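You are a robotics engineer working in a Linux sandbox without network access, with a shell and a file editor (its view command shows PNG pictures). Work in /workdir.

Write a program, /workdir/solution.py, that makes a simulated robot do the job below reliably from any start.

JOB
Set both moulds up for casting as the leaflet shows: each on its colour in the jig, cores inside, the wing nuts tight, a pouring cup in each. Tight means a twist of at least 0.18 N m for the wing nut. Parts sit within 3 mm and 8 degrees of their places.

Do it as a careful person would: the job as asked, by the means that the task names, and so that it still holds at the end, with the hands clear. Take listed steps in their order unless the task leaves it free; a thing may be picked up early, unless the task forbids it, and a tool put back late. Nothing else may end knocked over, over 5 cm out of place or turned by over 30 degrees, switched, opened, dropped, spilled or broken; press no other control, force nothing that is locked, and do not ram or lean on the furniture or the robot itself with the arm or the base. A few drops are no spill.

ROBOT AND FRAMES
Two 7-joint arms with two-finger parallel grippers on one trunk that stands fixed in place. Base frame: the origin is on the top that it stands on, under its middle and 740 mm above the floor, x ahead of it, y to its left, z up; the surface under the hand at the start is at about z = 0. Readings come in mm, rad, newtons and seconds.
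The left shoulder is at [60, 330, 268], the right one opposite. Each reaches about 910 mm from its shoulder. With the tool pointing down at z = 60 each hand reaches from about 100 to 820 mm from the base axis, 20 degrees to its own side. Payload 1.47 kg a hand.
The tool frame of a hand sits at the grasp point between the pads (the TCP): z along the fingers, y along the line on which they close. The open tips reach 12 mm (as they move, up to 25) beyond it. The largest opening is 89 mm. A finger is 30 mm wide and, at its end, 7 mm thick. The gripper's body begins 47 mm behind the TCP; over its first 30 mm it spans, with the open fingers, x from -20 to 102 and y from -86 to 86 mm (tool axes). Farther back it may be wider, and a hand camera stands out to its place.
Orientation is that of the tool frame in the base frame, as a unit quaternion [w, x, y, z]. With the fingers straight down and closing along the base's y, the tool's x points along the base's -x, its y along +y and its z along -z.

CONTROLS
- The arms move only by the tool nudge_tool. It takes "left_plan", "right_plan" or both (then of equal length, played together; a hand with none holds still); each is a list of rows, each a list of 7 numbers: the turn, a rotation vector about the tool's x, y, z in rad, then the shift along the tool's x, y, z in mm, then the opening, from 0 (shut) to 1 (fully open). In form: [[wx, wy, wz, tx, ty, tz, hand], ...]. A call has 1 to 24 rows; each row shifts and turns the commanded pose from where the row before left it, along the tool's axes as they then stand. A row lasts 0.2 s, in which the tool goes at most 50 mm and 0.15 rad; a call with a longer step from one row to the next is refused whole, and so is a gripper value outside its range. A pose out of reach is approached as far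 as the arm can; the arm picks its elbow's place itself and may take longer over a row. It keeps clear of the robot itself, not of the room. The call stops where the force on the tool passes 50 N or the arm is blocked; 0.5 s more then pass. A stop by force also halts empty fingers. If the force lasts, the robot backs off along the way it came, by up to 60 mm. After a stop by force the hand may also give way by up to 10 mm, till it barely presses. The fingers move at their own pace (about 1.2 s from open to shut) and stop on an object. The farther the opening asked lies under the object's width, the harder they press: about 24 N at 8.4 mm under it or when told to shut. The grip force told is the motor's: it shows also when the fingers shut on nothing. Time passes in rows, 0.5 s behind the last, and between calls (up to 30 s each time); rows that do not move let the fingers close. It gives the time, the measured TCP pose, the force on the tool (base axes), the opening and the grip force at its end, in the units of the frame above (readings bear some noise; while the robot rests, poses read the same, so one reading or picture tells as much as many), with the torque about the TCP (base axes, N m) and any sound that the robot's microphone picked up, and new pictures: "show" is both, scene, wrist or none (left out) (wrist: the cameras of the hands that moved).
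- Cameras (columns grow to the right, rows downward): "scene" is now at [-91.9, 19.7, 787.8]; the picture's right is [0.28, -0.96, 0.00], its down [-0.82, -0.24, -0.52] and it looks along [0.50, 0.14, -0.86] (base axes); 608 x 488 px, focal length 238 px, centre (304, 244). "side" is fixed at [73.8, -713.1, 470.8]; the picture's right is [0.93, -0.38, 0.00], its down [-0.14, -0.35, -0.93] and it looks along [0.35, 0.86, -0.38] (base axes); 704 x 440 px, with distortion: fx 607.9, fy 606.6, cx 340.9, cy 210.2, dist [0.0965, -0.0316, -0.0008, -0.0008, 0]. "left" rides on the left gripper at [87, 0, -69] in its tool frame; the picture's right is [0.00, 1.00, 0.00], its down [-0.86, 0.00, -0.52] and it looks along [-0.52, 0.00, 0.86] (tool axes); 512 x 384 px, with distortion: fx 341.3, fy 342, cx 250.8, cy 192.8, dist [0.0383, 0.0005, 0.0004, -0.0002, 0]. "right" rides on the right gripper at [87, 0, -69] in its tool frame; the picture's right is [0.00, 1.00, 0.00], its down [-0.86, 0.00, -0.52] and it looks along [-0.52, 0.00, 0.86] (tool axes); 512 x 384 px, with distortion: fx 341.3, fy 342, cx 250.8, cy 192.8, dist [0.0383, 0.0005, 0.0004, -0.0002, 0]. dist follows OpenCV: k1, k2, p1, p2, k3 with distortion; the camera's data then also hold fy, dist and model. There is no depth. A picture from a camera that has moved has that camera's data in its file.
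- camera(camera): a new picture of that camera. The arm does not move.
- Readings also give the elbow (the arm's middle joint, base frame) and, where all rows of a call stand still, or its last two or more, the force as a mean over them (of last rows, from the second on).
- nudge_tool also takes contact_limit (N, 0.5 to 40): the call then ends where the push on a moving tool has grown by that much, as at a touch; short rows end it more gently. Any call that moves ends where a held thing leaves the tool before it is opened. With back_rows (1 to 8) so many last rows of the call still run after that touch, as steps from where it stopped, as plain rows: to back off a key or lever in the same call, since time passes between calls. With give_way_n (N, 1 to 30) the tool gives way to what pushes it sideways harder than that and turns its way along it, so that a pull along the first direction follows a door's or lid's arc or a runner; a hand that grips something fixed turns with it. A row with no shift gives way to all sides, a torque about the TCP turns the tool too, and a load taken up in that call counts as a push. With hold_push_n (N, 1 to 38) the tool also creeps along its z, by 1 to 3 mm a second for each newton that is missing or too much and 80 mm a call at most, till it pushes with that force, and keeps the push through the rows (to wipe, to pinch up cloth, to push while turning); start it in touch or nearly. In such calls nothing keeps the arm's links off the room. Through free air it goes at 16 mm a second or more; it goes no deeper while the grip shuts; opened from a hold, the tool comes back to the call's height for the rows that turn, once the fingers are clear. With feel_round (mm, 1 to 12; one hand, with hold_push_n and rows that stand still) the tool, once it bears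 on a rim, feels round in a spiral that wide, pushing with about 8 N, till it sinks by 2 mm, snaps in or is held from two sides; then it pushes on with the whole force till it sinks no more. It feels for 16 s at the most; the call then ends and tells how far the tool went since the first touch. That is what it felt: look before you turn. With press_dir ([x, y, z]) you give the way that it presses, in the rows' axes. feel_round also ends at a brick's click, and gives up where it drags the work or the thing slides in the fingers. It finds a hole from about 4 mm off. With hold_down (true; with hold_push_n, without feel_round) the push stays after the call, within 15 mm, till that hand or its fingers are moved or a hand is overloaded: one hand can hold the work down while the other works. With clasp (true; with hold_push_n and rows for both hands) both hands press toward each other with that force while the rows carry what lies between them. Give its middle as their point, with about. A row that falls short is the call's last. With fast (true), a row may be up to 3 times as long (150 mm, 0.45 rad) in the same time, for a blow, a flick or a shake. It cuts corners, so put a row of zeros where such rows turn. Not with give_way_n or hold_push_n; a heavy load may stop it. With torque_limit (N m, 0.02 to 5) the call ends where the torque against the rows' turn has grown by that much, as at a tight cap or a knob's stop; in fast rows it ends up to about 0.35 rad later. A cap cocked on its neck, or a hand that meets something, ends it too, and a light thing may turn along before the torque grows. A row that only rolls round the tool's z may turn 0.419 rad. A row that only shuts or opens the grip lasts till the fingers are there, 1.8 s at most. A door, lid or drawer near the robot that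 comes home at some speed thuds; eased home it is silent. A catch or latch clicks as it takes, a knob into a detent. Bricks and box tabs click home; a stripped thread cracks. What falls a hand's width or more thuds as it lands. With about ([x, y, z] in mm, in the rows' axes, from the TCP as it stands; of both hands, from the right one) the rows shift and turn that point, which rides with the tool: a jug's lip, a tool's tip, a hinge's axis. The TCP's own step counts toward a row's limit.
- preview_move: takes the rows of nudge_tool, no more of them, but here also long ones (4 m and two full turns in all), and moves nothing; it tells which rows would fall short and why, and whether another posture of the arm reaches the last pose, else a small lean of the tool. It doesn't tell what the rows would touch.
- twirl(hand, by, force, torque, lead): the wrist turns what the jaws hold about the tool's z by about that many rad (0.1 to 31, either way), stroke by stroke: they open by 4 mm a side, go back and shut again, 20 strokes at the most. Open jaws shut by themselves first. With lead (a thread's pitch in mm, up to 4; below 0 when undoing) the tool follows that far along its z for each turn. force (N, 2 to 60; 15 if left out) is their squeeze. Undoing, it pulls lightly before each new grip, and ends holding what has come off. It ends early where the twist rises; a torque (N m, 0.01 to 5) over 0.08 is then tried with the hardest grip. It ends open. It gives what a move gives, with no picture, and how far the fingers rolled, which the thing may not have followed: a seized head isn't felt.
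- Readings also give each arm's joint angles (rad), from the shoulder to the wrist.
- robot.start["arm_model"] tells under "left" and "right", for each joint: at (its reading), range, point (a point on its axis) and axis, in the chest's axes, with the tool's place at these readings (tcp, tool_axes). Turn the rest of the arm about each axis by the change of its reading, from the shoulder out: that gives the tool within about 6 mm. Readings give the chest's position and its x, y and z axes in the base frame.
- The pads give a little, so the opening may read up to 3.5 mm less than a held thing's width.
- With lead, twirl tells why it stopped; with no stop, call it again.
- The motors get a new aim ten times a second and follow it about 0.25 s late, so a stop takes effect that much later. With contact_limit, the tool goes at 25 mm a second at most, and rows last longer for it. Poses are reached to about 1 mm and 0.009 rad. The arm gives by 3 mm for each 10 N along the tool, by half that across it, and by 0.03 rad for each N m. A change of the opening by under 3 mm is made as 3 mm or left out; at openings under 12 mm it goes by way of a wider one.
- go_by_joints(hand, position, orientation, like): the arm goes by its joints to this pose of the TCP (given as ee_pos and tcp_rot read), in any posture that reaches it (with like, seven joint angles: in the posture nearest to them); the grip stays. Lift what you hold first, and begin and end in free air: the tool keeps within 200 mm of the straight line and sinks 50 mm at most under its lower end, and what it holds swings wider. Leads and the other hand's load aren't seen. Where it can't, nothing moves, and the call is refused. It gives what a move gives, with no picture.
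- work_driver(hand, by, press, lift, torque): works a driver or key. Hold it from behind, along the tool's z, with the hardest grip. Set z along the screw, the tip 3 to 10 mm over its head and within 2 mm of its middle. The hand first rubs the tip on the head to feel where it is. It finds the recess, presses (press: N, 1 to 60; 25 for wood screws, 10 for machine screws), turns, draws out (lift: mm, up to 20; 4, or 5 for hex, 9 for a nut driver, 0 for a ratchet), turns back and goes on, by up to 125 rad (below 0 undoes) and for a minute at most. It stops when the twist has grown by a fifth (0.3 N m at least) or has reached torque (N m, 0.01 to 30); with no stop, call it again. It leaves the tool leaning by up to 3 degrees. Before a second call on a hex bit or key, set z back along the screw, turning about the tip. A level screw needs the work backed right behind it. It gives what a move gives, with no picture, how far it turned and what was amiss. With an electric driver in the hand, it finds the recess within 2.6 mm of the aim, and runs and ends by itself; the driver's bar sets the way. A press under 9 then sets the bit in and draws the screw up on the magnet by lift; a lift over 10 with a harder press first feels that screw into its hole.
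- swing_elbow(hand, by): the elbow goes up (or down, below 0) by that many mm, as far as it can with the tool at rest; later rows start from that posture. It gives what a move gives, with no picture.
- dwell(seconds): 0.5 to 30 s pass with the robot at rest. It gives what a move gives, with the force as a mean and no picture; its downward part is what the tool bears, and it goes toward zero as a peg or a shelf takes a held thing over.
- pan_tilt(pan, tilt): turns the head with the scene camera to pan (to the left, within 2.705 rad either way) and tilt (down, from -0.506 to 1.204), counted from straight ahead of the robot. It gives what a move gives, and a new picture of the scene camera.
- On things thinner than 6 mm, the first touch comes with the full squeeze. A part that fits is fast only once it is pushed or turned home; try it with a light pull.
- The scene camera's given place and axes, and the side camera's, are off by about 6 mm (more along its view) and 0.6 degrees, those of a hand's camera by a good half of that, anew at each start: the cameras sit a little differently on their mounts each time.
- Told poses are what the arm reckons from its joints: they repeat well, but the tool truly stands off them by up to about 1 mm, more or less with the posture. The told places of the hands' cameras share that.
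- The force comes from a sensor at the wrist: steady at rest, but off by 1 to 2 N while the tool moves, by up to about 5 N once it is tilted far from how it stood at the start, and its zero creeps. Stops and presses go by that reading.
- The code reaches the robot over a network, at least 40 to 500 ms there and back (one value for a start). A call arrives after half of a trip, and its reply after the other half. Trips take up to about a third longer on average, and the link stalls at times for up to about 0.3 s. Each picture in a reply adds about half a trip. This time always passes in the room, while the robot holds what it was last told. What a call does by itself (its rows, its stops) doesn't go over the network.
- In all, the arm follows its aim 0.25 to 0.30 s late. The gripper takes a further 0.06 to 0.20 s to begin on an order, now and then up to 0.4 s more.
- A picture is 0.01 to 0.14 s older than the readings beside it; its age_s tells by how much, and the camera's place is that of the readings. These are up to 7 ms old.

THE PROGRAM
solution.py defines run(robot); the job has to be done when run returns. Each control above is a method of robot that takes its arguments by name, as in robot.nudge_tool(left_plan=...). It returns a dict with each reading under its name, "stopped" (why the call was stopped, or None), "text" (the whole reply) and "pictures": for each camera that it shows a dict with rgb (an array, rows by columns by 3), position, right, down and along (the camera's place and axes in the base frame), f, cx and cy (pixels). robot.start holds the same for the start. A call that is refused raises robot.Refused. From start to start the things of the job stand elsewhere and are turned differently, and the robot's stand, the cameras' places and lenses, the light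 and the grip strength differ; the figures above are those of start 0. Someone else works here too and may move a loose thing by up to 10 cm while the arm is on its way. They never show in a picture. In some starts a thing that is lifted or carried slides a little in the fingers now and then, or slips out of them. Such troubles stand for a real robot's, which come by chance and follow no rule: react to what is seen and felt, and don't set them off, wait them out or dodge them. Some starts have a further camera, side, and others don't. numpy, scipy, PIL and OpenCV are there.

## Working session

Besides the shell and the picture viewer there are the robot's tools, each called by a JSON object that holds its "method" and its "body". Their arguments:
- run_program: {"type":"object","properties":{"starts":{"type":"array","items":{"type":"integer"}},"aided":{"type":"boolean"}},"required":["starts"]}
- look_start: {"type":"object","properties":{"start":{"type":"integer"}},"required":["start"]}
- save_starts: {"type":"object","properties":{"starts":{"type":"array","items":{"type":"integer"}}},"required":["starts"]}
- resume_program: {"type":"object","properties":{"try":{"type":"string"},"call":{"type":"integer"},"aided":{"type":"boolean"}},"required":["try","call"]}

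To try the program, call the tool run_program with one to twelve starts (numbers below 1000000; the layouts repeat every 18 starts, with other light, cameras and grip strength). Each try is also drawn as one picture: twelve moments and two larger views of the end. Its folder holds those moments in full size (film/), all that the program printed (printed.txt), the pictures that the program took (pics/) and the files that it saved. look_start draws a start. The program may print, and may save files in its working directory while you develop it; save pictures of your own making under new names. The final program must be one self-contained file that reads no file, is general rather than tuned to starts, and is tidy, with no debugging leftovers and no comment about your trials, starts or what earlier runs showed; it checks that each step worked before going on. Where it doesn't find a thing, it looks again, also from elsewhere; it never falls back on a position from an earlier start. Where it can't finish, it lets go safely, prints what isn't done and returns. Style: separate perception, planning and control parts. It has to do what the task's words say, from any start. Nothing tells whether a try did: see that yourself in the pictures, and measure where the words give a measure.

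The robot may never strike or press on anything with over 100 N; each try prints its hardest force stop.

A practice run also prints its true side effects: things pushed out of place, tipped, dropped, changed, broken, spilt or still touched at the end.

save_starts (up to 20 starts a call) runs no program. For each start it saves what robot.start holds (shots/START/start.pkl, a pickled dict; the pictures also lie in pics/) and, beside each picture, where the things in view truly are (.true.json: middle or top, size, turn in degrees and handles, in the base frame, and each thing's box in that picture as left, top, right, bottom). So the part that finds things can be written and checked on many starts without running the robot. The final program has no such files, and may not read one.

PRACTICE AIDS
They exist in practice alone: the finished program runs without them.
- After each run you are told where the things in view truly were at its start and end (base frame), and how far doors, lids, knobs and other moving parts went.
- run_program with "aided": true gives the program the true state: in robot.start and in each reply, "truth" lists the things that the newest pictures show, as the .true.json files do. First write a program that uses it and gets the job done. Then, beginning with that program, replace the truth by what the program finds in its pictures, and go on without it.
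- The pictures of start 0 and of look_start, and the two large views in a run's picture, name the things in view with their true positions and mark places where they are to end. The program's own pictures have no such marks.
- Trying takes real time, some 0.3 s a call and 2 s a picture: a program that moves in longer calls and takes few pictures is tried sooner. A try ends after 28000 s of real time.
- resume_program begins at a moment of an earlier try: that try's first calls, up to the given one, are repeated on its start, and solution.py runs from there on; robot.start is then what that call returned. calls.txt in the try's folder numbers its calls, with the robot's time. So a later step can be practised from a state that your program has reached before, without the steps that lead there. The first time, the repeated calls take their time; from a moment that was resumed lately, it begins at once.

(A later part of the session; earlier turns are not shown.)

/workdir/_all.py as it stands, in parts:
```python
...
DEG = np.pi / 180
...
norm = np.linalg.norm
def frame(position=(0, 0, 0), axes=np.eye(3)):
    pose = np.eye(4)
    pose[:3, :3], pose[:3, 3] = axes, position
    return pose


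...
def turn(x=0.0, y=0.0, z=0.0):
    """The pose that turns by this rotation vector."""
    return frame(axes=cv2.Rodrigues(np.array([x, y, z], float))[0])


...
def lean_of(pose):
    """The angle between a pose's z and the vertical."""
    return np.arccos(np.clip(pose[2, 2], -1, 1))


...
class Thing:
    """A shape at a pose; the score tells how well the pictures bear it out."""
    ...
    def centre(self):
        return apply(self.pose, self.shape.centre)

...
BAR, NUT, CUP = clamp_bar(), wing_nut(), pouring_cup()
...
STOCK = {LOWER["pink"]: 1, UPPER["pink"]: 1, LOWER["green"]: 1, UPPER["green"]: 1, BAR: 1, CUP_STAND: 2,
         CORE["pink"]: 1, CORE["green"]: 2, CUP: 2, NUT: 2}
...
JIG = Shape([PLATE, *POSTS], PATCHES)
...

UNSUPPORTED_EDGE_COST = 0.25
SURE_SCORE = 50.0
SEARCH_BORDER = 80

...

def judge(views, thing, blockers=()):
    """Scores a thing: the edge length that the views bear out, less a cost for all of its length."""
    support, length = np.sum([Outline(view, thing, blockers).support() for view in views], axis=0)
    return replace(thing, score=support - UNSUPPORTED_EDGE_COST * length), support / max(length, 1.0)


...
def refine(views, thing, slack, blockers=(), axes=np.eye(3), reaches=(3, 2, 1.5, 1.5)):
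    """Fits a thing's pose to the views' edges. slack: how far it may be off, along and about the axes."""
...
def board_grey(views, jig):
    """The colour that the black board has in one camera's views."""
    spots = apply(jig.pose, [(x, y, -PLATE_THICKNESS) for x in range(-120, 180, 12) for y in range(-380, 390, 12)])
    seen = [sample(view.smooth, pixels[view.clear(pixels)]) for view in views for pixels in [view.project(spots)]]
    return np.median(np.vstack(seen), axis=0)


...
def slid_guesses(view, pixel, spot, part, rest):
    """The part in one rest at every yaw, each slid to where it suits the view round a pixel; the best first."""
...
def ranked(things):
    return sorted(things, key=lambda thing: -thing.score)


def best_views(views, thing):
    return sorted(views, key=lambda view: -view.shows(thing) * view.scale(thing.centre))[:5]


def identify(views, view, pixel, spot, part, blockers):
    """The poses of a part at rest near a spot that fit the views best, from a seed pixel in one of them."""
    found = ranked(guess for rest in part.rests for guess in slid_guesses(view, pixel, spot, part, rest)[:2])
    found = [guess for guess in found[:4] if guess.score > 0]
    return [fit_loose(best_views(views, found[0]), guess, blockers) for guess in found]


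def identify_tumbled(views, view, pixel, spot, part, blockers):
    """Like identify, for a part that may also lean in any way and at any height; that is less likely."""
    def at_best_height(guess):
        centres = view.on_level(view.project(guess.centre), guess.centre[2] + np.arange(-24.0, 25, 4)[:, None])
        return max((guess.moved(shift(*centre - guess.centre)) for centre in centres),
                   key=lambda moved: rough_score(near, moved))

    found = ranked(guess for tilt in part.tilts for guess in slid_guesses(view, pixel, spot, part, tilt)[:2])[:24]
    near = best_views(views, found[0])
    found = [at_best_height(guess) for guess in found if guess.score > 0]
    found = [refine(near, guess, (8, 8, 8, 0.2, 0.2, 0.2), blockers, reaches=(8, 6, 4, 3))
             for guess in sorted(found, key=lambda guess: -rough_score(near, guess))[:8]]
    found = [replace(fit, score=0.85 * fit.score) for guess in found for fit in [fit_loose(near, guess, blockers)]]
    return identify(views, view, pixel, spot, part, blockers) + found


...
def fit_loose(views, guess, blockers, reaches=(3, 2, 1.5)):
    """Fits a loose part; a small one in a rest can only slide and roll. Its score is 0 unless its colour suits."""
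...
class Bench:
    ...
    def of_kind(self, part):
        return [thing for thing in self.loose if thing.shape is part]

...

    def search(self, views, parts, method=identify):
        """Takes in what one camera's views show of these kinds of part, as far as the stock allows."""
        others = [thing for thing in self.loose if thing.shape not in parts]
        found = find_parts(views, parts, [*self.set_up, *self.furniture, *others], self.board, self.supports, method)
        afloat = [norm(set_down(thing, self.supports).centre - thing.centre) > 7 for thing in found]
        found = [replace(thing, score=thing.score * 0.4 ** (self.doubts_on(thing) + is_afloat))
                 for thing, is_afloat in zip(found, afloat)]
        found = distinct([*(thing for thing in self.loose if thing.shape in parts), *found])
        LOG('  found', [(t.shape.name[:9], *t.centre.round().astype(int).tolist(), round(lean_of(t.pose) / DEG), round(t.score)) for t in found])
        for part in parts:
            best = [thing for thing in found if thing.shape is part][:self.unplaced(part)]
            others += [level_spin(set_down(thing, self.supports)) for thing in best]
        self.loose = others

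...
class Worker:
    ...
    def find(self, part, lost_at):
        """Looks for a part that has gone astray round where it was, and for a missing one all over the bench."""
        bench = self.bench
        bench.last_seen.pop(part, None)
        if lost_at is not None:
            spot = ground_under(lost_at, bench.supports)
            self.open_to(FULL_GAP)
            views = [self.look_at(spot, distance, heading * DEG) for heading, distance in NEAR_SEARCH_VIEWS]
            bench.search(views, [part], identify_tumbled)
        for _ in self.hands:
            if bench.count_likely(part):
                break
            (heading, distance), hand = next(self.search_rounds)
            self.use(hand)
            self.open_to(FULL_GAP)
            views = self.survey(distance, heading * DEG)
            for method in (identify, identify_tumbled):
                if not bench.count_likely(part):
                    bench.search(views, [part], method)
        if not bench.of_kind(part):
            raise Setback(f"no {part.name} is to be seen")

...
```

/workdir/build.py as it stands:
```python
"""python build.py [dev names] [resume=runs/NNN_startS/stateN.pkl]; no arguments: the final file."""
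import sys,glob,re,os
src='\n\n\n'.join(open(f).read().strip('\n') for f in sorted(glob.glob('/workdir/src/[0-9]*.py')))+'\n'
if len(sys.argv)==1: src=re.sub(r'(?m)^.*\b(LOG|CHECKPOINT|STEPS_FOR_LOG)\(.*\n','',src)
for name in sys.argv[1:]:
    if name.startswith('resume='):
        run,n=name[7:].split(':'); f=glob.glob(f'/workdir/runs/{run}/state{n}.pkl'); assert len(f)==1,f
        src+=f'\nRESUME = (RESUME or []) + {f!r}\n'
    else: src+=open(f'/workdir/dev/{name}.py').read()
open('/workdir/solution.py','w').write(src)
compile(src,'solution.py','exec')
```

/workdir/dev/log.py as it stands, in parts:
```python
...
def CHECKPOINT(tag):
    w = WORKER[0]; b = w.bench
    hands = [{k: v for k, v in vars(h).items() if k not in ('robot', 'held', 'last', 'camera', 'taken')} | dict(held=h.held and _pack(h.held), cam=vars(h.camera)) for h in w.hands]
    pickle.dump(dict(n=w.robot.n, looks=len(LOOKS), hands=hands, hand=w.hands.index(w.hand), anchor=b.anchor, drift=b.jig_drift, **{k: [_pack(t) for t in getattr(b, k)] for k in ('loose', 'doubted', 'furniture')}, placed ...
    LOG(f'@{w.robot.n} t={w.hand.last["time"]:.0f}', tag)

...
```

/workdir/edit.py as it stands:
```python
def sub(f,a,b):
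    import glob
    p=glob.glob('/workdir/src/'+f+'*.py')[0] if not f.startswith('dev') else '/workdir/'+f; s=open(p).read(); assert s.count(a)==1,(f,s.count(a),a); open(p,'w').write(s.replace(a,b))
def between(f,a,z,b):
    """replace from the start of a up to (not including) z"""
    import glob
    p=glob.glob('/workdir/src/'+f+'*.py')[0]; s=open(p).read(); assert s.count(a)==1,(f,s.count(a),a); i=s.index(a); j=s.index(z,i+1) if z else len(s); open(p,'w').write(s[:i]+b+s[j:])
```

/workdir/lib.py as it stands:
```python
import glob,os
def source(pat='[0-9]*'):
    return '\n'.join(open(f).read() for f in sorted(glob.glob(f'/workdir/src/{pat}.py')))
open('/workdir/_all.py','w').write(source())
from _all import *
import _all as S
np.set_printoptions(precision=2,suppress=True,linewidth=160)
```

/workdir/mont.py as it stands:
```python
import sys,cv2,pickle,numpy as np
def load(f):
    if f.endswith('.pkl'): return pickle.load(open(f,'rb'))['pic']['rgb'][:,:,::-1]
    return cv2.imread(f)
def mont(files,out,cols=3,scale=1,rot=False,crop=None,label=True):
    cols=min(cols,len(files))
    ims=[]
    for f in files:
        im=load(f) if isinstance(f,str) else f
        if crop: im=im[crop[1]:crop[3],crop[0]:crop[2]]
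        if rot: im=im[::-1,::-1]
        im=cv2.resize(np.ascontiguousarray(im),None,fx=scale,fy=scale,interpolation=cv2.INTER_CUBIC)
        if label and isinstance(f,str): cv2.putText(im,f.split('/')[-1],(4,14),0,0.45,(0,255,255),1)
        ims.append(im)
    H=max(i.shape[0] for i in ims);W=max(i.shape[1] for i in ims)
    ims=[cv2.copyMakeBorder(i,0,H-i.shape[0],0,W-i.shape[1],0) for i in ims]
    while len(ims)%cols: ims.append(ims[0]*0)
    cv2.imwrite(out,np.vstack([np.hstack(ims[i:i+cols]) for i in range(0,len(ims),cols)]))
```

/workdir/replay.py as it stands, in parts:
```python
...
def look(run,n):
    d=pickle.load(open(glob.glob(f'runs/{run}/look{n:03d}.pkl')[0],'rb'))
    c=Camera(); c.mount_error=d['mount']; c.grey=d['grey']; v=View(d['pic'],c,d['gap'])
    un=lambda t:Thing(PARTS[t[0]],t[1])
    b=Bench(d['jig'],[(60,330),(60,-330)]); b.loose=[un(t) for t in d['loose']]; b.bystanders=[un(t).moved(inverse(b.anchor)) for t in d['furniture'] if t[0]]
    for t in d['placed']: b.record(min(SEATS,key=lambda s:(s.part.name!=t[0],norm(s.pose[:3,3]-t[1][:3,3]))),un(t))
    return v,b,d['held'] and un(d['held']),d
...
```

```bash
cd /workdir && cat > e.py <<'E'
from edit import *
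sub('36','''def identify_tumbled(''','''def identify_from_afar(views, view, pixel, spot, part, blockers):
    """Like identify. The shiny sides of a wing nut on its foot show poorly from afar,
    so the turn of its wings is judged from all views, and its unseen edges cost less."""
    found = identify(views, view, pixel, spot, part, blockers)
    nuts = slid_guesses(view, pixel, spot, NUT, frame()) if part is NUT else []
    if nuts and nuts[0].score > -5:
        near = best_views(views, nuts[0])
        nut = refine(near, nuts[0], (3, 3, 0.2, 0.005, 0.005, 0.01), blockers, reaches=(2, 1.5))
        turned = ranked(judge(near, replace(nut, pose=nut.pose @ turn(z=yaw * DEG)))[0] for yaw in range(0, 180, 12))
        fits = [fit_loose(near, guess, blockers) for guess in turned[:2]]
        found += [judge(near, fit, blockers, UNSEEN_NUT_EDGE_COST)[0] for fit in fits if fit.score != 0]
    return found


def identify_tumbled(''')
sub('30','''UNSUPPORTED_EDGE_COST = 0.25
''','''UNSUPPORTED_EDGE_COST = 0.25
UNSEEN_NUT_EDGE_COST = 0.15
''')
sub('30','def judge(views, thing, blockers=()):','def judge(views, thing, blockers=(), cost=UNSUPPORTED_EDGE_COST):')
sub('30','score=support - UNSUPPORTED_EDGE_COST * length), support','score=support - cost * length), support')
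sub('38','def search(self, views, parts, method=identify):','def search(self, views, parts, method=identify_from_afar):')
sub('55','for method in (identify, identify_tumbled):','for method in (identify_from_afar, identify_tumbled):')
E
PYTHONPATH=. python e.py && cat > t_nut7.py <<'E'
from replay import *
import sys,time
from multiprocessing import Pool
S.LOG=lambda *a:None
def job(run):
    _,b,_,d=look(run,27); old=b.loose; b.loose=[]; t0=time.process_time()
    for ns in ((1,8,9,10,11,12,13),(14,21,22,23,24,25,26)):
        views=[look(run,n)[0] for n in ns]
        for w in views: w.camera=views[-1].camera
        views[0].camera.grey=board_grey(views,Thing(JIG,b.anchor))
        b.search(views,list(STOCK))
    others=[t.shape.name for t in old if t.shape is not NUT and not any(u.shape is t.shape and norm(u.centre-t.centre)<6 for u in b.loose)]
    return run,len(b.loose),[(*t.centre[:2].round().astype(int).tolist(),round(lean_of(t.pose)/DEG),int(t.score)) for t in b.of_kind(NUT)],others,round(time.process_time()-t0)
with Pool(2) as P:
    for r in P.imap(job,sys.argv[1:]): print(*r,flush=True)
E
time OMP_NUM_THREADS=1 python -W ignore t_nut7.py 050_start104 042_start86 046_start78 038_start66 042_start73 038_start58 031_start49 046_start82 046_start79 046_start80 042_start75 042_start77 040_start63 040_start67 040_start69 040_start70 038_start71 038_start54 050_start101
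```

```text
050_start104 14 [(429, -238, 0, 184), (194, 315, 0, 50)] [] 39
042_start86 14 [(428, -237, 0, 180), (195, 316, 0, 52)] [] 32
046_start78 14 [(435, -258, 0, 246), (208, 342, 0, 3)] [] 53
038_start66 14 [(387, 56, 0, 185), (199, 548, 0, 65)] [] 35
042_start73 14 [(203, -447, 97, 100), (145, 266, 0, 39)] [] 35
038_start58 14 [(284, -355, 0, 173), (194, 370, 0, 60)] [] 37
031_start49 14 [(390, -238, 0, 163), (233, 474, 0, 75)] [] 42
046_start82 14 [(285, 301, 0, 128), (353, -362, 0, 109)] [] 37
046_start79 14 [(371, -408, 0, 181), (235, 314, 0, 159)] [] 41
046_start80 14 [(478, -99, 0, 192), (285, 466, 0, 138)] [] 36
042_start75 14 [(372, -248, 0, 177), (289, 438, 0, 138)] [] 41
042_start77 14 [(410, -295, 0, 171), (285, 414, 0, 152)] [] 38
040_start63 14 [(456, -314, 0, 196), (285, 364, 0, 140)] [] 39
040_start67 14 [(390, -238, 0, 183), (234, 475, 0, 89)] [] 41
040_start69 14 [(452, -388, 0, 254), (284, 191, 0, 208)] [] 33
040_start70 14 [(444, -81, 0, 222), (270, 400, 0, 148)] [] 41
038_start71 14 [(285, -266, 0, 177), (181, 414, 0, 120)] [] 48
038_start54 14 [(395, -108, 0, 200), (284, 464, 0, 125)] [] 33
050_start101 14 [(460, -378, 0, 220), (286, 265, 0, 169)] [] 37
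real	6m27.563s
user	12m17.901s
sys	0m0.437s
```

```bash
cd /workdir && python build.py && cp solution.py final_v4.py && awk 'length>120' solution.py | wc -l && grep -c "LOG\|CHECKPOINT" solution.py; python -m pyflakes solution.py 2>&1 | head; python -c "import solution" && diff final_v3.py solution.py | head -50
```

```text
0
0
python3.13: No module named pyflakes
425a426
> UNSEEN_NUT_EDGE_COST = 0.15
643c644
< def judge(views, thing, blockers=()):
---
> def judge(views, thing, blockers=(), cost=UNSUPPORTED_EDGE_COST):
646c647
<     return replace(thing, score=support - UNSUPPORTED_EDGE_COST * length), support / max(length, 1.0)
---
>     return replace(thing, score=support - cost * length), support / max(length, 1.0)
878a880,893
> def identify_from_afar(views, view, pixel, spot, part, blockers):
>     """Like identify. The shiny sides of a wing nut on its foot show poorly from afar,
>     so the turn of its wings is judged from all views, and its unseen edges cost less."""
>     found = identify(views, view, pixel, spot, part, blockers)
>     nuts = slid_guesses(view, pixel, spot, NUT, frame()) if part is NUT else []
>     if nuts and nuts[0].score > -5:
>         near = best_views(views, nuts[0])
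>         nut = refine(near, nuts[0], (3, 3, 0.2, 0.005, 0.005, 0.01), blockers, reaches=(2, 1.5))
>         turned = ranked(judge(near, replace(nut, pose=nut.pose @ turn(z=yaw * DEG)))[0] for yaw in range(0, 180, 12))
>         fits = [fit_loose(near, guess, blockers) for guess in turned[:2]]
>         found += [judge(near, fit, blockers, UNSEEN_NUT_EDGE_COST)[0] for fit in fits if fit.score != 0]
>     return found
> 
> 
1073c1088
<     def search(self, views, parts, method=identify):
---
>     def search(self, views, parts, method=identify_from_afar):
1770c1785
<             for method in (identify, identify_tumbled):
---
>             for method in (identify_from_afar, identify_tumbled):
```

{"method": "run_program", "body": {"starts": [109,114,120,122,106,107]}}

```text
start 109: the program ran to its end; ended at 1394 s after 688 calls; force stops 0; side effects: none; picture: runs/051_start109/film.png
truly, at the start (base frame, mm): lower green mould half middle [154.0, 183.0, 22.0], turned -1.0 degrees; upper green mould half middle [216.0, 307.0, 19.0], turned 86.0 degrees; small brass core middle [347.0, 253.0, 19.0], turned -172.0 degrees; small brass core middle [472.0, 38.0, 7.0], turned 93.0 degrees; lower pink mould half middle [235.0, -205.0, 22.0], turned -90.0 degrees; upper pink mould half middle [227.0, -287.0, 19.0], turned 61.0 degrees; large brass core middle [420.0, -361.0, 19.0], turned -147.0 degrees; clamp bar middle [395.0, -30.0, 14.0], turned -90.0 degrees; pouring cup middle [278.0, 391.0, 12.0], turned 167.0 degrees; pouring cup middle [329.0, -265.0, 30.0], turned -36.0 degrees; wing nut middle [144.0, 266.0, 20.0], turned 68.0 degrees; wing nut middle [203.0, -448.0, 7.0], turned -35.0 degrees; casting leaflet middle [580.0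, -30.0, 133.0], turned -90.0 degrees; casting jig middle [270.0, -30.0, 44.0], turned -90.0 degrees; black project board middle [295.0, -30.0, 11.0], turned -90.0 degrees
truly, at the end (base frame, mm): lower green mould half middle [271.0, 7.0, 36.0], turned -90.0 degrees; upper green mould half middle [271.0, 7.0, 53.0], turned 89.0 degrees; small brass core middle [290.0, 6.0, 45.0], turned -128.0 degrees; small brass core middle [252.0, 7.0, 45.0], turned -74.0 degrees; lower pink mould half middle [270.0, -66.0, 36.0], turned -90.0 degrees; upper pink mould half middle [271.0, -66.0, 53.0], turned 90.0 degrees; large brass core middle [270.0, -65.0, 45.0], turned -117.0 degrees; clamp bar middle [270.0, -30.0, 68.0], turned -90.0 degrees; pouring cup middle [270.0, -66.0, 78.0], turned -26.0 degrees; pouring cup middle [270.0, 6.0, 78.0], turned 30.0 degrees; wing nut middle [271.0, 60.0, 84.0], turned 69.0 degrees; wing nut middle [270.0, -120.0, 84.0], turned -16.0 degrees; blue t-shirt middle [447.0, 523.0, 44.0], its own corners (two of the hem, then the upper outer ends) [[439.0, 617.0, 3.0], [466.0, 513.0, 2.0], [319.0, 604.0, 12.0], [507.0, 592.0, 1.0]], the middle of its top edge [416.0, 413.0, 5.0], 12% lying open
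Setback: the small brass core has to be taken in another way.
Setback: the small brass core slipped out of the fingers.
The wing nut resists a twist of 0.34 N m.
The wing nut resists a twist of 0.37 N m.

start 114: the program ran to its end; ended at 1194 s after 574 calls; force stops 0; side effects: none; picture: runs/051_start114/film.png
truly, at the start (base frame, mm): lower green mould half middle [209.0, 173.0, 22.0], turned -80.0 degrees; upper green mould half middle [285.0, 285.0, 19.0], turned -90.0 degrees; small brass core middle [443.0, 202.0, 19.0], turned -30.0 degrees; small brass core middle [502.0, 192.0, 19.0], turned -170.0 degrees; lower pink mould half middle [258.0, -155.0, 22.0], turned -113.0 degrees; upper pink mould half middle [273.0, -293.0, 19.0], turned -116.0 degrees; large brass core middle [495.0, -231.0, 19.0], turned -73.0 degrees; clamp bar middle [445.0, 20.0, 14.0], turned -90.0 degrees; pouring cup middle [357.0, 395.0, 30.0], turned 145.0 degrees; pouring cup middle [359.0, -169.0, 30.0], turned -107.0 degrees; wing nut middle [206.0, 339.0, 20.0], turned -153.0 degrees; wing nut middle [434.0, -258.0, 20.0], turned 143.0 degrees; casting leaflet middle [623.0, 42.0, 133.0], turned -90.0 degrees; casting jig middle [320.0, 20.0, 44.0], turned -90.0 degrees; black project board middle [345.0, 20.0, 11.0], turned -90.0 degrees
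truly, at the end (base frame, mm): lower green mould half middle [321.0, 57.0, 36.0], turned -90.0 degrees; upper green mould half middle [321.0, 57.0, 53.0], turned -90.0 degrees; small brass core middle [340.0, 57.0, 45.0], turned -79.0 degrees; small brass core middle [302.0, 57.0, 45.0], turned -150.0 degrees; lower pink mould half middle [320.0, -15.0, 36.0], turned -90.0 degrees; upper pink mould half middle [320.0, -15.0, 53.0], turned -91.0 degrees; large brass core middle [320.0, -15.0, 45.0], turned -12.0 degrees; clamp bar middle [321.0, 21.0, 68.0], turned -90.0 degrees; pouring cup middle [320.0, -15.0, 78.0], turned 66.0 degrees; pouring cup middle [320.0, 56.0, 78.0], turned -42.0 degrees; wing nut middle [321.0, 111.0, 84.0], turned 2.0 degrees; wing nut middle [320.0, -69.0, 84.0], turned -10.0 degrees; blue t-shirt middle [498.0, 573.0, 44.0], its own corners (two of the hem, then the upper outer ends) [[490.0, 667.0, 3.0], [516.0, 563.0, 2.0], [369.0, 654.0, 12.0], [557.0, 642.0, 1.0]], the middle of its top edge [466.0, 463.0, 5.0], 12% lying open
Setback: the lower green mould half slipped out of the fingers.
The wing nut resists a twist of 0.37 N m.
The wing nut resists a twist of 0.32 N m.

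start 120: the program ran to its end; ended at 940 s after 554 calls; force stops 0; side effects: none; picture: runs/051_start120/film.png
truly, at the start (base frame, mm): lower green mould half middle [183.0, 465.0, 21.0], turned 90.0 degrees; upper green mould half middle [285.0, 485.0, 19.0], turned -90.0 degrees; small brass core middle [500.0, 308.0, 19.0], turned 8.0 degrees; small brass core middle [489.0, 414.0, 19.0], turned -8.0 degrees; lower pink mould half middle [245.0, 9.0, 22.0], turned -93.0 degrees; upper pink mould half middle [266.0, -80.0, 19.0], turned 69.0 degrees; large brass core middle [326.0, -165.0, 19.0], turned -13.0 degrees; clamp bar middle [445.0, 220.0, 14.0], turned -90.0 degrees; pouring cup middle [464.0, 554.0, 30.0], turned 156.0 degrees; pouring cup middle [447.0, -107.0, 30.0], turned -49.0 degrees; wing nut middle [199.0, 547.0, 20.0], turned -71.0 degrees; wing nut middle [386.0, 56.0, 20.0], turned 104.0 degrees; casting leaflet middle [627.0, 230.0, 133.0], turned -89.0 degrees; casting jig middle [320.0, 220.0, 44.0], turned -90.0 degrees; black project board middle [345.0, 220.0, 11.0], turned -90.0 degrees
truly, at the end (base frame, mm): lower green mould half middle [321.0, 255.0, 36.0], turned 90.0 degrees; upper green mould half middle [321.0, 255.0, 53.0], turned -90.0 degrees; small brass core middle [340.0, 255.0, 45.0], turned 48.0 degrees; small brass core middle [302.0, 255.0, 45.0], turned -69.0 degrees; lower pink mould half middle [321.0, 184.0, 36.0], turned -90.0 degrees; upper pink mould half middle [321.0, 183.0, 53.0], turned 90.0 degrees; large brass core middle [321.0, 183.0, 45.0], turned 34.0 degrees; clamp bar middle [321.0, 219.0, 68.0], turned -90.0 degrees; pouring cup middle [321.0, 256.0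, 78.0], turned 103.0 degrees; pouring cup middle [320.0, 183.0, 78.0], turned -31.0 degrees; wing nut middle [320.0, 130.0, 84.0], turned -95.0 degrees; wing nut middle [321.0, 310.0, 84.0], turned -61.0 degrees; blue t-shirt middle [497.0, 773.0, 44.0], its own corners (two of the hem, then the upper outer ends) [[489.0, 867.0, 3.0], [515.0, 763.0, 2.0], [368.0, 854.0, 12.0], [557.0, 842.0, 1.0]], the middle of its top edge [465.0, 663.0, 5.0], 12% lying open
Setback: the large brass core isn't where it was.
The wing nut resists a twist of 0.35 N m.
The wing nut resists a twist of 0.34 N m.

start 122: the program ran to its end; ended at 1398 s after 697 calls; force stops 0; side effects: none; picture: runs/051_start122/film.png
truly, at the start (base frame, mm): lower green mould half middle [203.0, 224.0, 22.0], turned 109.0 degrees; upper green mould half middle [287.0, 340.0, 19.0], turned -55.0 degrees; small brass core middle [400.0, -2.0, 19.0], turned -78.0 degrees; small brass core middle [521.0, 0.0, 7.0], turned 87.0 degrees; lower pink mould half middle [240.0, -158.0, 22.0], turned -94.0 degrees; upper pink mould half middle [285.0, -245.0, 19.0], turned -90.0 degrees; large brass core middle [375.0, -300.0, 19.0], turned -112.0 degrees; clamp bar middle [445.0, 20.0, 14.0], turned -90.0 degrees; pouring cup middle [408.0, 358.0, 30.0], turned -93.0 degrees; pouring cup middle [369.0, -212.0, 30.0], turned -71.0 degrees; wing nut middle [195.0, 315.0, 20.0], turned -49.0 degrees; wing nut middle [428.0, -238.0, 20.0], turned -59.0 degrees; casting jig middle [320.0, 20.0, 44.0], turned -90.0 degrees; black project board middle [345.0, 20.0, 11.0], turned -90.0 degrees; casting leaflet middle [630.0, 20.0, 133.0], turned -90.0 degrees
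truly, at the end (base frame, mm): lower green mould half middle [320.0, 57.0, 36.0], turned 90.0 degrees; upper green mould half middle [321.0, 57.0, 53.0], turned -90.0 degrees; small brass core middle [339.0, 57.0, 45.0], turned 46.0 degrees; small brass core middle [302.0, 56.0, 45.0], turned -143.0 degrees; lower pink mould half middle [320.0, -16.0, 36.0], turned -90.0 degrees; upper pink mould half middle [320.0, -15.0, 53.0], turned -90.0 degrees; large brass core middle [320.0, -16.0, 45.0], turned -92.0 degrees; clamp bar middle [320.0, 20.0, 68.0], turned -90.0 degrees; pouring cup middle [320.0, -16.0, 78.0], turned -167.0 degrees; pouring cup middle [320.0, 57.0, 78.0], turned -5.0 degrees; wing nut middle [320.0, 111.0, 84.0], turned 4.0 degrees; wing nut middle [320.0, -69.0, 84.0], turned 171.0 degrees; blue t-shirt middle [497.0, 573.0, 44.0], its own corners (two of the hem, then the upper outer ends) [[489.0, 667.0, 3.0], [515.0, 563.0, 2.0], [369.0, 654.0, 12.0], [557.0, 642.0, 1.0]], the middle of its top edge [466.0, 463.0, 5.0], 12% lying open
Setback: the lower pink mould half isn't where it was.
Setback: the clamp bar slipped out of the fingers.
The wing nut resists a twist of 0.35 N m.
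The wing nut resists a twist of 0.33 N m.

start 106: the program ran to its end; ended at 987 s after 569 calls; force stops 0; side effects: none; picture: runs/051_start106/film.png
truly, at the start (base frame, mm): lower green mould half middle [255.0, 280.0, 22.0], turned -89.0 degrees; upper green mould half middle [189.0, 444.0, 19.0], turned -29.0 degrees; small brass core middle [447.0, 260.0, 19.0], turned -42.0 degrees; small brass core middle [439.0, 292.0, 19.0], turned 76.0 degrees; lower pink mould half middle [265.0, -42.0, 22.0], turned -127.0 degrees; upper pink mould half middle [285.0, -145.0, 19.0], turned -90.0 degrees; large brass core middle [413.0, -144.0, 19.0], turned 157.0 degrees; clamp bar middle [445.0, 120.0, 14.0], turned -90.0 degrees; pouring cup middle [362.0, 491.0, 30.0], turned 51.0 degrees; pouring cup middle [342.0, -241.0, 30.0], turned 141.0 degrees; wing nut middle [269.0, 401.0, 20.0], turned -106.0 degrees; wing nut middle [444.0, -81.0, 20.0], turned -43.0 degrees; casting jig middle [320.0, 120.0, 44.0], turned -90.0 degrees; black project board middle [345.0, 120.0, 11.0], turned -90.0 degrees; casting leaflet middle [630.0, 120.0, 133.0], turned -90.0 degrees
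truly, at the end (base frame, mm): lower green mould half middle [321.0, 155.0, 36.0], turned -90.0 degrees; upper green mould half middle [321.0, 155.0, 53.0], turned -90.0 degrees; small brass core middle [340.0, 156.0, 45.0], turned -20.0 degrees; small brass core middle [302.0, 155.0, 45.0], turned 72.0 degrees; lower pink mould half middle [320.0, 84.0, 36.0], turned -90.0 degrees; upper pink mould half middle [320.0, 83.0, 53.0], turned -90.0 degrees; large brass core middle [320.0, 83.0, 45.0], turned 151.0 degrees; clamp bar middle [321.0, 119.0, 68.0], turned -90.0 degrees; pouring cup middle [320.0, 155.0, 78.0], turned 18.0 degrees; pouring cup middle [320.0, 83.0, 78.0], turned -161.0 degrees; wing nut middle [321.0, 210.0, 84.0], turned -84.0 degrees; wing nut middle [320.0, 30.0, 84.0], turned 75.0 degrees; blue t-shirt middle [498.0, 673.0, 44.0], its own corners (two of the hem, then the upper outer ends) [[490.0, 767.0, 3.0], [516.0, 663.0, 2.0], [369.0, 754.0, 12.0], [557.0, 742.0, 1.0]], the middle of its top edge [466.0, 563.0, 5.0], 12% lying open
Setback: the fingers met something on the way to the lower green mould half.
Setback: the large brass core isn't where it was.
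The wing nut resists a twist of 0.35 N m.
The wing nut resists a twist of 0.36 N m.

start 107: the program ran to its end; ended at 1071 s after 631 calls; force stops 0; side effects: none; picture: runs/051_start107/film.png
truly, at the start (base frame, mm): lower green mould half middle [235.0, 245.0, 22.0], turned -90.0 degrees; upper green mould half middle [235.0, 335.0, 19.0], turned -90.0 degrees; small brass core middle [311.0, 276.0, 19.0], turned -18.0 degrees; small brass core middle [463.0, 176.0, 10.0], turned 173.0 degrees; lower pink mould half middle [212.0, -119.0, 22.0], turned -67.0 degrees; upper pink mould half middle [235.0, -195.0, 19.0], turned -90.0 degrees; large brass core middle [335.0, -292.0, 19.0], turned 65.0 degrees; clamp bar middle [395.0, 70.0, 14.0], turned -90.0 degrees; pouring cup middle [427.0, 444.0, 30.0], turned 16.0 degrees; pouring cup middle [426.0, -255.0, 30.0], turned -50.0 degrees; wing nut middle [182.0, 413.0, 20.0], turned -126.0 degrees; wing nut middle [285.0, -266.0, 20.0], turned 38.0 degrees; casting leaflet middle [581.0, 12.0, 133.0], turned -90.0 degrees; black project board middle [295.0, 70.0, 11.0], turned -90.0 degrees; casting jig middle [270.0, 70.0, 44.0], turned -90.0 degrees
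truly, at the end (base frame, mm): lower green mould half middle [270.0, 106.0, 36.0], turned -90.0 degrees; upper green mould half middle [270.0, 105.0, 53.0], turned -90.0 degrees; small brass core middle [289.0, 106.0, 45.0], turned -64.0 degrees; small brass core middle [251.0, 105.0, 45.0], turned -156.0 degrees; lower pink mould half middle [270.0, 34.0, 36.0], turned -90.0 degrees; upper pink mould half middle [270.0, 34.0, 53.0], turned -90.0 degrees; large brass core middle [270.0, 34.0, 45.0], turned 98.0 degrees; clamp bar middle [270.0, 70.0, 68.0], turned -90.0 degrees; pouring cup middle [269.0, 106.0, 78.0], turned -32.0 degrees; pouring cup middle [269.0, 34.0, 78.0], turned 17.0 degrees; wing nut middle [270.0, -20.0, 84.0], turned 64.0 degrees; wing nut middle [270.0, 160.0, 84.0], turned -171.0 degrees; blue t-shirt middle [447.0, 623.0, 44.0], its own corners (two of the hem, then the upper outer ends) [[439.0, 717.0, 3.0], [465.0, 613.0, 2.0], [319.0, 704.0, 12.0], [507.0, 692.0, 1.0]], the middle of its top edge [415.0, 513.0, 5.0], 12% lying open
Setback: the large brass core slipped out of the fingers.
The wing nut resists a twist of 0.34 N m.
Setback: the fingers met something on the way to the wing nut.
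The wing nut resists a twist of 0.36 N m.
```

View /workdir/runs/051_start109/film.png

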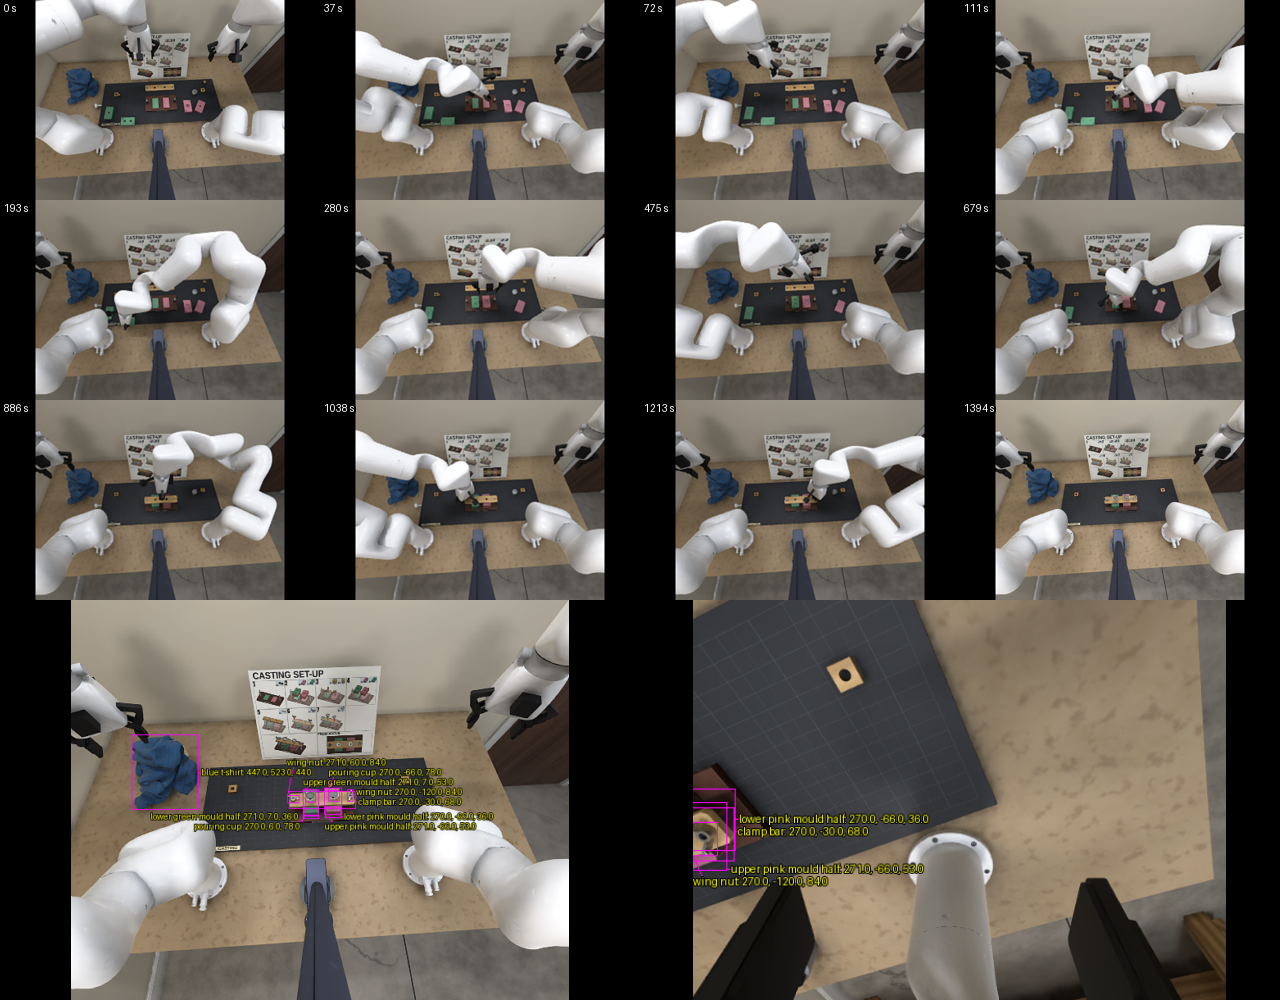

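{"method": "run_program", "body": {"starts": [108,110,111,112,113,115]}}

```text
start 108: the program ran to its end; ended at 968 s after 531 calls; force stops 0; side effects: none; picture: runs/052_start108/film.png
truly, at the start (base frame, mm): lower green mould half middle [256.0, 334.0, 22.0], turned -48.0 degrees; upper green mould half middle [204.0, 444.0, 19.0], turned 134.0 degrees; small brass core middle [415.0, 330.0, 19.0], turned -169.0 degrees; small brass core middle [488.0, 400.0, 19.0], turned -24.0 degrees; lower pink mould half middle [264.0, -68.0, 22.0], turned -82.0 degrees; upper pink mould half middle [285.0, -145.0, 19.0], turned -90.0 degrees; large brass core middle [473.0, -65.0, 19.0], turned -32.0 degrees; clamp bar middle [481.0, 84.0, 14.0], turned 85.0 degrees; pouring cup middle [393.0, 459.0, 30.0], turned -25.0 degrees; pouring cup middle [472.0, -231.0, 30.0], turned 106.0 degrees; wing nut middle [285.0, 465.0, 20.0], turned -90.0 degrees; wing nut middle [395.0, -108.0, 20.0], turned 66.0 degrees; casting jig middle [320.0, 120.0, 44.0], turned -90.0 degrees; black project board middle [345.0, 120.0, 11.0], turned -90.0 degrees; casting leaflet middle [630.0, 120.0, 133.0], turned -90.0 degrees; blue t-shirt middle [497.0, 673.0, 44.0], its own corners (two of the hem, then the upper outer ends) [[489.0, 767.0, 3.0], [515.0, 663.0, 2.0], [368.0, 754.0, 12.0], [557.0, 742.0, 1.0]], the middle of its top edge [465.0, 563.0, 5.0], 12% lying open
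truly, at the end (base frame, mm): lower green mould half middle [321.0, 156.0, 36.0], turned -90.0 degrees; upper green mould half middle [321.0, 156.0, 53.0], turned 90.0 degrees; small brass core middle [340.0, 156.0, 45.0], turned 153.0 degrees; small brass core middle [303.0, 155.0, 45.0], turned -61.0 degrees; lower pink mould half middle [320.0, 84.0, 36.0], turned -90.0 degrees; upper pink mould half middle [320.0, 83.0, 53.0], turned -90.0 degrees; large brass core middle [320.0, 83.0, 45.0], turned -40.0 degrees; clamp bar middle [321.0, 119.0, 68.0], turned 90.0 degrees; pouring cup middle [322.0, 155.0, 78.0], turned -67.0 degrees; pouring cup middle [320.0, 83.0, 78.0], turned -177.0 degrees; wing nut middle [321.0, 210.0, 84.0], turned 100.0 degrees; wing nut middle [320.0, 30.0, 84.0], turned -103.0 degrees; blue t-shirt middle [497.0, 673.0, 44.0], its own corners (two of the hem, then the upper outer ends) [[489.0, 767.0, 3.0], [515.0, 663.0, 2.0], [368.0, 754.0, 12.0], [557.0, 742.0, 1.0]], the middle of its top edge [465.0, 563.0, 5.0], 12% lying open
Setback: the small brass core isn't where it was.
The wing nut resists a twist of 0.36 N m.
The wing nut resists a twist of 0.35 N m.

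start 110: the program ran to its end; ended at 972 s after 580 calls; force stops 0; side effects: none; picture: runs/052_start110/film.png
truly, at the start (base frame, mm): lower green mould half middle [213.0, 327.0, 22.0], turned -45.0 degrees; upper green mould half middle [270.0, 460.0, 19.0], turned 13.0 degrees; small brass core middle [496.0, 112.0, 19.0], turned -36.0 degrees; small brass core middle [395.0, 224.0, 19.0], turned -97.0 degrees; lower pink mould half middle [285.0, -55.0, 22.0], turned -90.0 degrees; upper pink mould half middle [285.0, -145.0, 19.0], turned -90.0 degrees; large brass core middle [288.0, -300.0, 12.0], turned -2.0 degrees; clamp bar middle [445.0, 120.0, 14.0], turned -90.0 degrees; pouring cup middle [412.0, 475.0, 30.0], turned 126.0 degrees; pouring cup middle [493.0, -216.0, 30.0], turned 150.0 degrees; wing nut middle [194.0, 453.0, 20.0], turned -97.0 degrees; wing nut middle [319.0, -206.0, 20.0], turned -52.0 degrees; casting jig middle [320.0, 120.0, 44.0], turned -90.0 degrees; casting leaflet middle [626.0, 118.0, 133.0], turned -88.0 degrees; black project board middle [345.0, 120.0, 11.0], turned -90.0 degrees
truly, at the end (base frame, mm): lower green mould half middle [321.0, 156.0, 36.0], turned -90.0 degrees; upper green mould half middle [322.0, 156.0, 53.0], turned -90.0 degrees; small brass core middle [303.0, 155.0, 45.0], turned 25.0 degrees; small brass core middle [341.0, 155.0, 45.0], turned -138.0 degrees; lower pink mould half middle [321.0, 84.0, 36.0], turned -90.0 degrees; upper pink mould half middle [321.0, 84.0, 53.0], turned -91.0 degrees; large brass core middle [321.0, 84.0, 45.0], turned -126.0 degrees; clamp bar middle [321.0, 119.0, 68.0], turned -91.0 degrees; pouring cup middle [321.0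, 156.0, 78.0], turned 92.0 degrees; pouring cup middle [321.0, 84.0, 78.0], turned -138.0 degrees; wing nut middle [320.0, 30.0, 84.0], turned -111.0 degrees; wing nut middle [321.0, 210.0, 84.0], turned 99.0 degrees; blue t-shirt middle [498.0, 673.0, 44.0], its own corners (two of the hem, then the upper outer ends) [[490.0, 767.0, 3.0], [516.0, 663.0, 2.0], [369.0, 754.0, 12.0], [557.0, 742.0, 1.0]], the middle of its top edge [466.0, 563.0, 5.0], 12% lying open
The wing nut resists a twist of 0.33 N m.
The wing nut resists a twist of 0.34 N m.

start 111: the program ran to its end; ended at 970 s after 521 calls; force stops 0; side effects: none; picture: runs/052_start111/film.png
truly, at the start (base frame, mm): lower green mould half middle [248.0, 277.0, 22.0], turned -107.0 degrees; upper green mould half middle [209.0, 392.0, 19.0], turned 28.0 degrees; small brass core middle [426.0, 120.0, 19.0], turned -21.0 degrees; small brass core middle [457.0, 89.0, 19.0], turned -29.0 degrees; lower pink mould half middle [285.0, -55.0, 22.0], turned -90.0 degrees; upper pink mould half middle [285.0, -145.0, 19.0], turned -90.0 degrees; large brass core middle [414.0, -89.0, 19.0], turned 96.0 degrees; clamp bar middle [462.0, 285.0, 14.0], turned -107.0 degrees; pouring cup middle [499.0, 425.0, 30.0], turned -153.0 degrees; pouring cup middle [298.0, -210.0, 30.0], turned 136.0 degrees; wing nut middle [289.0, 438.0, 20.0], turned -141.0 degrees; wing nut middle [371.0, -247.0, 20.0], turned -154.0 degrees; casting jig middle [320.0, 120.0, 44.0], turned -90.0 degrees; black project board middle [345.0, 120.0, 11.0], turned -90.0 degrees; casting leaflet middle [630.0, 120.0, 133.0], turned -90.0 degrees
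truly, at the end (base frame, mm): lower green mould half middle [321.0, 156.0, 36.0], turned -90.0 degrees; upper green mould half middle [321.0, 156.0, 53.0], turned 90.0 degrees; small brass core middle [340.0, 155.0, 45.0], turned -50.0 degrees; small brass core middle [302.0, 156.0, 45.0], turned -25.0 degrees; lower pink mould half middle [320.0, 84.0, 36.0], turned -91.0 degrees; upper pink mould half middle [320.0, 84.0, 53.0], turned -90.0 degrees; large brass core middle [320.0, 84.0, 45.0], turned 90.0 degrees; clamp bar middle [321.0, 120.0, 68.0], turned 90.0 degrees; pouring cup middle [321.0, 155.0, 78.0], turned 136.0 degrees; pouring cup middle [321.0, 83.0, 78.0], turned -168.0 degrees; wing nut middle [321.0, 210.0, 84.0], turned -82.0 degrees; wing nut middle [320.0, 30.0, 84.0], turned -3.0 degrees; blue t-shirt middle [498.0, 673.0, 44.0], its own corners (two of the hem, then the upper outer ends) [[490.0, 767.0, 3.0], [516.0, 663.0, 2.0], [369.0, 754.0, 12.0], [557.0, 742.0, 1.0]], the middle of its top edge [466.0, 563.0, 5.0], 12% lying open
The wing nut resists a twist of 0.34 N m.
The wing nut resists a twist of 0.33 N m.

start 112: the program ran to its end; ended at 978 s after 570 calls; force stops 0; side effects: none; picture: runs/052_start112/film.png
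truly, at the start (base frame, mm): lower green mould half middle [233.0, 186.0, 22.0], turned -11.0 degrees; upper green mould half middle [191.0, 295.0, 19.0], turned -84.0 degrees; small brass core middle [427.0, -67.0, 19.0], turned 167.0 degrees; small brass core middle [309.0, 232.0, 19.0], turned -76.0 degrees; lower pink mould half middle [254.0, -134.0, 22.0], turned -70.0 degrees; upper pink mould half middle [285.0, -245.0, 19.0], turned -90.0 degrees; large brass core middle [434.0, -236.0, 19.0], turned 105.0 degrees; clamp bar middle [477.0, 83.0, 14.0], turned -85.0 degrees; pouring cup middle [397.0, 348.0, 30.0], turned 83.0 degrees; pouring cup middle [383.0, -309.0, 30.0], turned 170.0 degrees; wing nut middle [193.0, 370.0, 20.0], turned 5.0 degrees; wing nut middle [284.0, -355.0, 20.0], turned -73.0 degrees; casting leaflet middle [625.0, 34.0, 133.0], turned -91.0 degrees; casting jig middle [320.0, 20.0, 44.0], turned -90.0 degrees; black project board middle [345.0, 20.0, 11.0], turned -90.0 degrees
truly, at the end (base frame, mm): lower green mould half middle [320.0, 56.0, 36.0], turned 90.0 degrees; upper green mould half middle [321.0, 56.0, 53.0], turned -90.0 degrees; small brass core middle [339.0, 56.0, 45.0], turned -90.0 degrees; small brass core middle [302.0, 56.0, 45.0], turned -131.0 degrees; lower pink mould half middle [320.0, -16.0, 36.0], turned -90.0 degrees; upper pink mould half middle [320.0, -16.0, 53.0], turned -91.0 degrees; large brass core middle [320.0, -15.0, 45.0], turned 165.0 degrees; clamp bar middle [320.0, 20.0, 68.0], turned -91.0 degrees; pouring cup middle [320.0, 56.0, 78.0], turned 58.0 degrees; pouring cup middle [320.0, -16.0, 78.0], turned -132.0 degrees; wing nut middle [320.0, -70.0, 84.0], turned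 66.0 degrees; wing nut middle [320.0, 110.0, 84.0], turned -180.0 degrees; blue t-shirt middle [497.0, 573.0, 44.0], its own corners (two of the hem, then the upper outer ends) [[489.0, 667.0, 3.0], [515.0, 563.0, 2.0], [369.0, 654.0, 12.0], [557.0, 642.0, 1.0]], the middle of its top edge [466.0, 463.0, 5.0], 12% lying open
The wing nut resists a twist of 0.33 N m.
The wing nut resists a twist of 0.32 N m.

start 113: the program ran to its end; ended at 1263 s after 714 calls; force stops 0; side effects: none; picture: runs/052_start113/film.png
truly, at the start (base frame, mm): lower green mould half middle [206.0, 267.0, 22.0], turned 81.0 degrees; upper green mould half middle [217.0, 407.0, 19.0], turned 45.0 degrees; small brass core middle [457.0, 263.0, 19.0], turned 37.0 degrees; small brass core middle [410.0, 197.0, 19.0], turned 161.0 degrees; lower pink mould half middle [243.0, -117.0, 22.0], turned 116.0 degrees; upper pink mould half middle [260.0, -241.0, 19.0], turned 155.0 degrees; large brass core middle [489.0, -138.0, 19.0], turned -13.0 degrees; clamp bar middle [445.0, 70.0, 14.0], turned -90.0 degrees; pouring cup middle [464.0, 449.0, 30.0], turned 130.0 degrees; pouring cup middle [373.0, -194.0, 30.0], turned 14.0 degrees; wing nut middle [285.0, 415.0, 20.0], turned -90.0 degrees; wing nut middle [410.0, -295.0, 20.0], turned 60.0 degrees; casting jig middle [320.0, 70.0, 44.0], turned -90.0 degrees; black project board middle [345.0, 70.0, 11.0], turned -90.0 degrees; casting leaflet middle [621.0, -24.0, 133.0], turned -91.0 degrees; blue t-shirt middle [497.0, 623.0, 44.0], its own corners (two of the hem, then the upper outer ends) [[489.0, 717.0, 3.0], [515.0, 613.0, 2.0], [369.0, 704.0, 12.0], [557.0, 692.0, 1.0]], the middle of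 its top edge [465.0, 513.0, 5.0], 12% lying open
truly, at the end (base frame, mm): lower green mould half middle [321.0, 106.0, 36.0], turned 90.0 degrees; upper green mould half middle [322.0, 106.0, 53.0], turned 90.0 degrees; small brass core middle [303.0, 106.0, 45.0], turned 15.0 degrees; small brass core middle [341.0, 106.0, 45.0], turned 151.0 degrees; lower pink mould half middle [321.0, 34.0, 36.0], turned 90.0 degrees; upper pink mould half middle [321.0, 34.0, 53.0], turned 90.0 degrees; large brass core middle [322.0, 34.0, 45.0], turned 3.0 degrees; clamp bar middle [321.0, 70.0, 68.0], turned -90.0 degrees; pouring cup middle [321.0, 35.0, 78.0], turned 77.0 degrees; pouring cup middle [321.0, 106.0, 78.0], turned 83.0 degrees; wing nut middle [321.0, 160.0, 84.0], turned 92.0 degrees; wing nut middle [321.0, -20.0, 84.0], turned 174.0 degrees; blue t-shirt middle [497.0, 623.0, 44.0], its own corners (two of the hem, then the upper outer ends) [[489.0, 717.0, 3.0], [515.0, 613.0, 2.0], [369.0, 704.0, 12.0], [557.0, 692.0, 1.0]], the middle of its top edge [465.0, 513.0, 5.0], 12% lying open
Setback: the lower pink mould half slipped out of the fingers.
Setback: the clamp bar slipped out of the fingers.
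The wing nut resists a twist of 0.32 N m.
Setback: the wing nut isn't where it was.
The wing nut resists a twist of 0.34 N m.
Setback: the left hand didn't get to the jig.
Setback: the pouring cup isn't where it was.

start 115: the program ran to its end; ended at 1174 s after 636 calls; force stops 0; side effects: none; picture: runs/052_start115/film.png
truly, at the start (base frame, mm): lower green mould half middle [143.0, 149.0, 22.0], turned -62.0 degrees; upper green mould half middle [165.0, 254.0, 19.0], turned -134.0 degrees; small brass core middle [412.0, 228.0, 19.0], turned -20.0 degrees; small brass core middle [385.0, 125.0, 19.0], turned -20.0 degrees; lower pink mould half middle [193.0, -197.0, 22.0], turned 28.0 degrees; upper pink mould half middle [235.0, -295.0, 19.0], turned -90.0 degrees; large brass core middle [405.0, -347.0, 19.0], turned 91.0 degrees; clamp bar middle [395.0, -30.0, 14.0], turned -90.0 degrees; pouring cup middle [368.0, 302.0, 30.0], turned -23.0 degrees; pouring cup middle [446.0, -196.0, 30.0], turned 27.0 degrees; wing nut middle [235.0, 315.0, 20.0], turned -90.0 degrees; wing nut middle [371.0, -408.0, 20.0], turned -143.0 degrees; casting leaflet middle [580.0, -30.0, 133.0], turned -90.0 degrees; black project board middle [295.0, -30.0, 11.0], turned -90.0 degrees; casting jig middle [270.0, -30.0, 44.0], turned -90.0 degrees
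truly, at the end (base frame, mm): lower green mould half middle [270.0, 6.0, 36.0], turned -90.0 degrees; upper green mould half middle [270.0, 6.0, 53.0], turned -90.0 degrees; small brass core middle [251.0, 5.0, 45.0], turned -46.0 degrees; small brass core middle [289.0, 6.0, 45.0], turned -74.0 degrees; lower pink mould half middle [270.0, -66.0, 36.0], turned -90.0 degrees; upper pink mould half middle [270.0, -66.0, 53.0], turned -90.0 degrees; large brass core middle [270.0, -66.0, 45.0], turned 154.0 degrees; clamp bar middle [271.0, -29.0, 68.0], turned -90.0 degrees; pouring cup middle [270.0, -65.0, 78.0], turned 111.0 degrees; pouring cup middle [270.0, 5.0, 78.0], turned 118.0 degrees; wing nut middle [270.0, 60.0, 84.0], turned 75.0 degrees; wing nut middle [270.0, -120.0, 84.0], turned -11.0 degrees; blue t-shirt middle [448.0, 523.0, 44.0], its own corners (two of the hem, then the upper outer ends) [[440.0, 617.0, 3.0], [466.0, 513.0, 2.0], [319.0, 604.0, 12.0], [507.0, 592.0, 1.0]], the middle of its top edge [416.0, 413.0, 5.0], 12% lying open
Setback: the right hand didn't get to the upper pink mould half.
Setback: the left hand didn't get to the wing nut.
The wing nut resists a twist of 0.32 N m.
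The wing nut resists a twist of 0.39 N m.
Setback: the pouring cup slipped out of the fingers.
```

```bash
cd /workdir && cmp solution.py final_v4.py && cmp solution.py runs/052_start115/solution.py && echo same
```

```text
same
```

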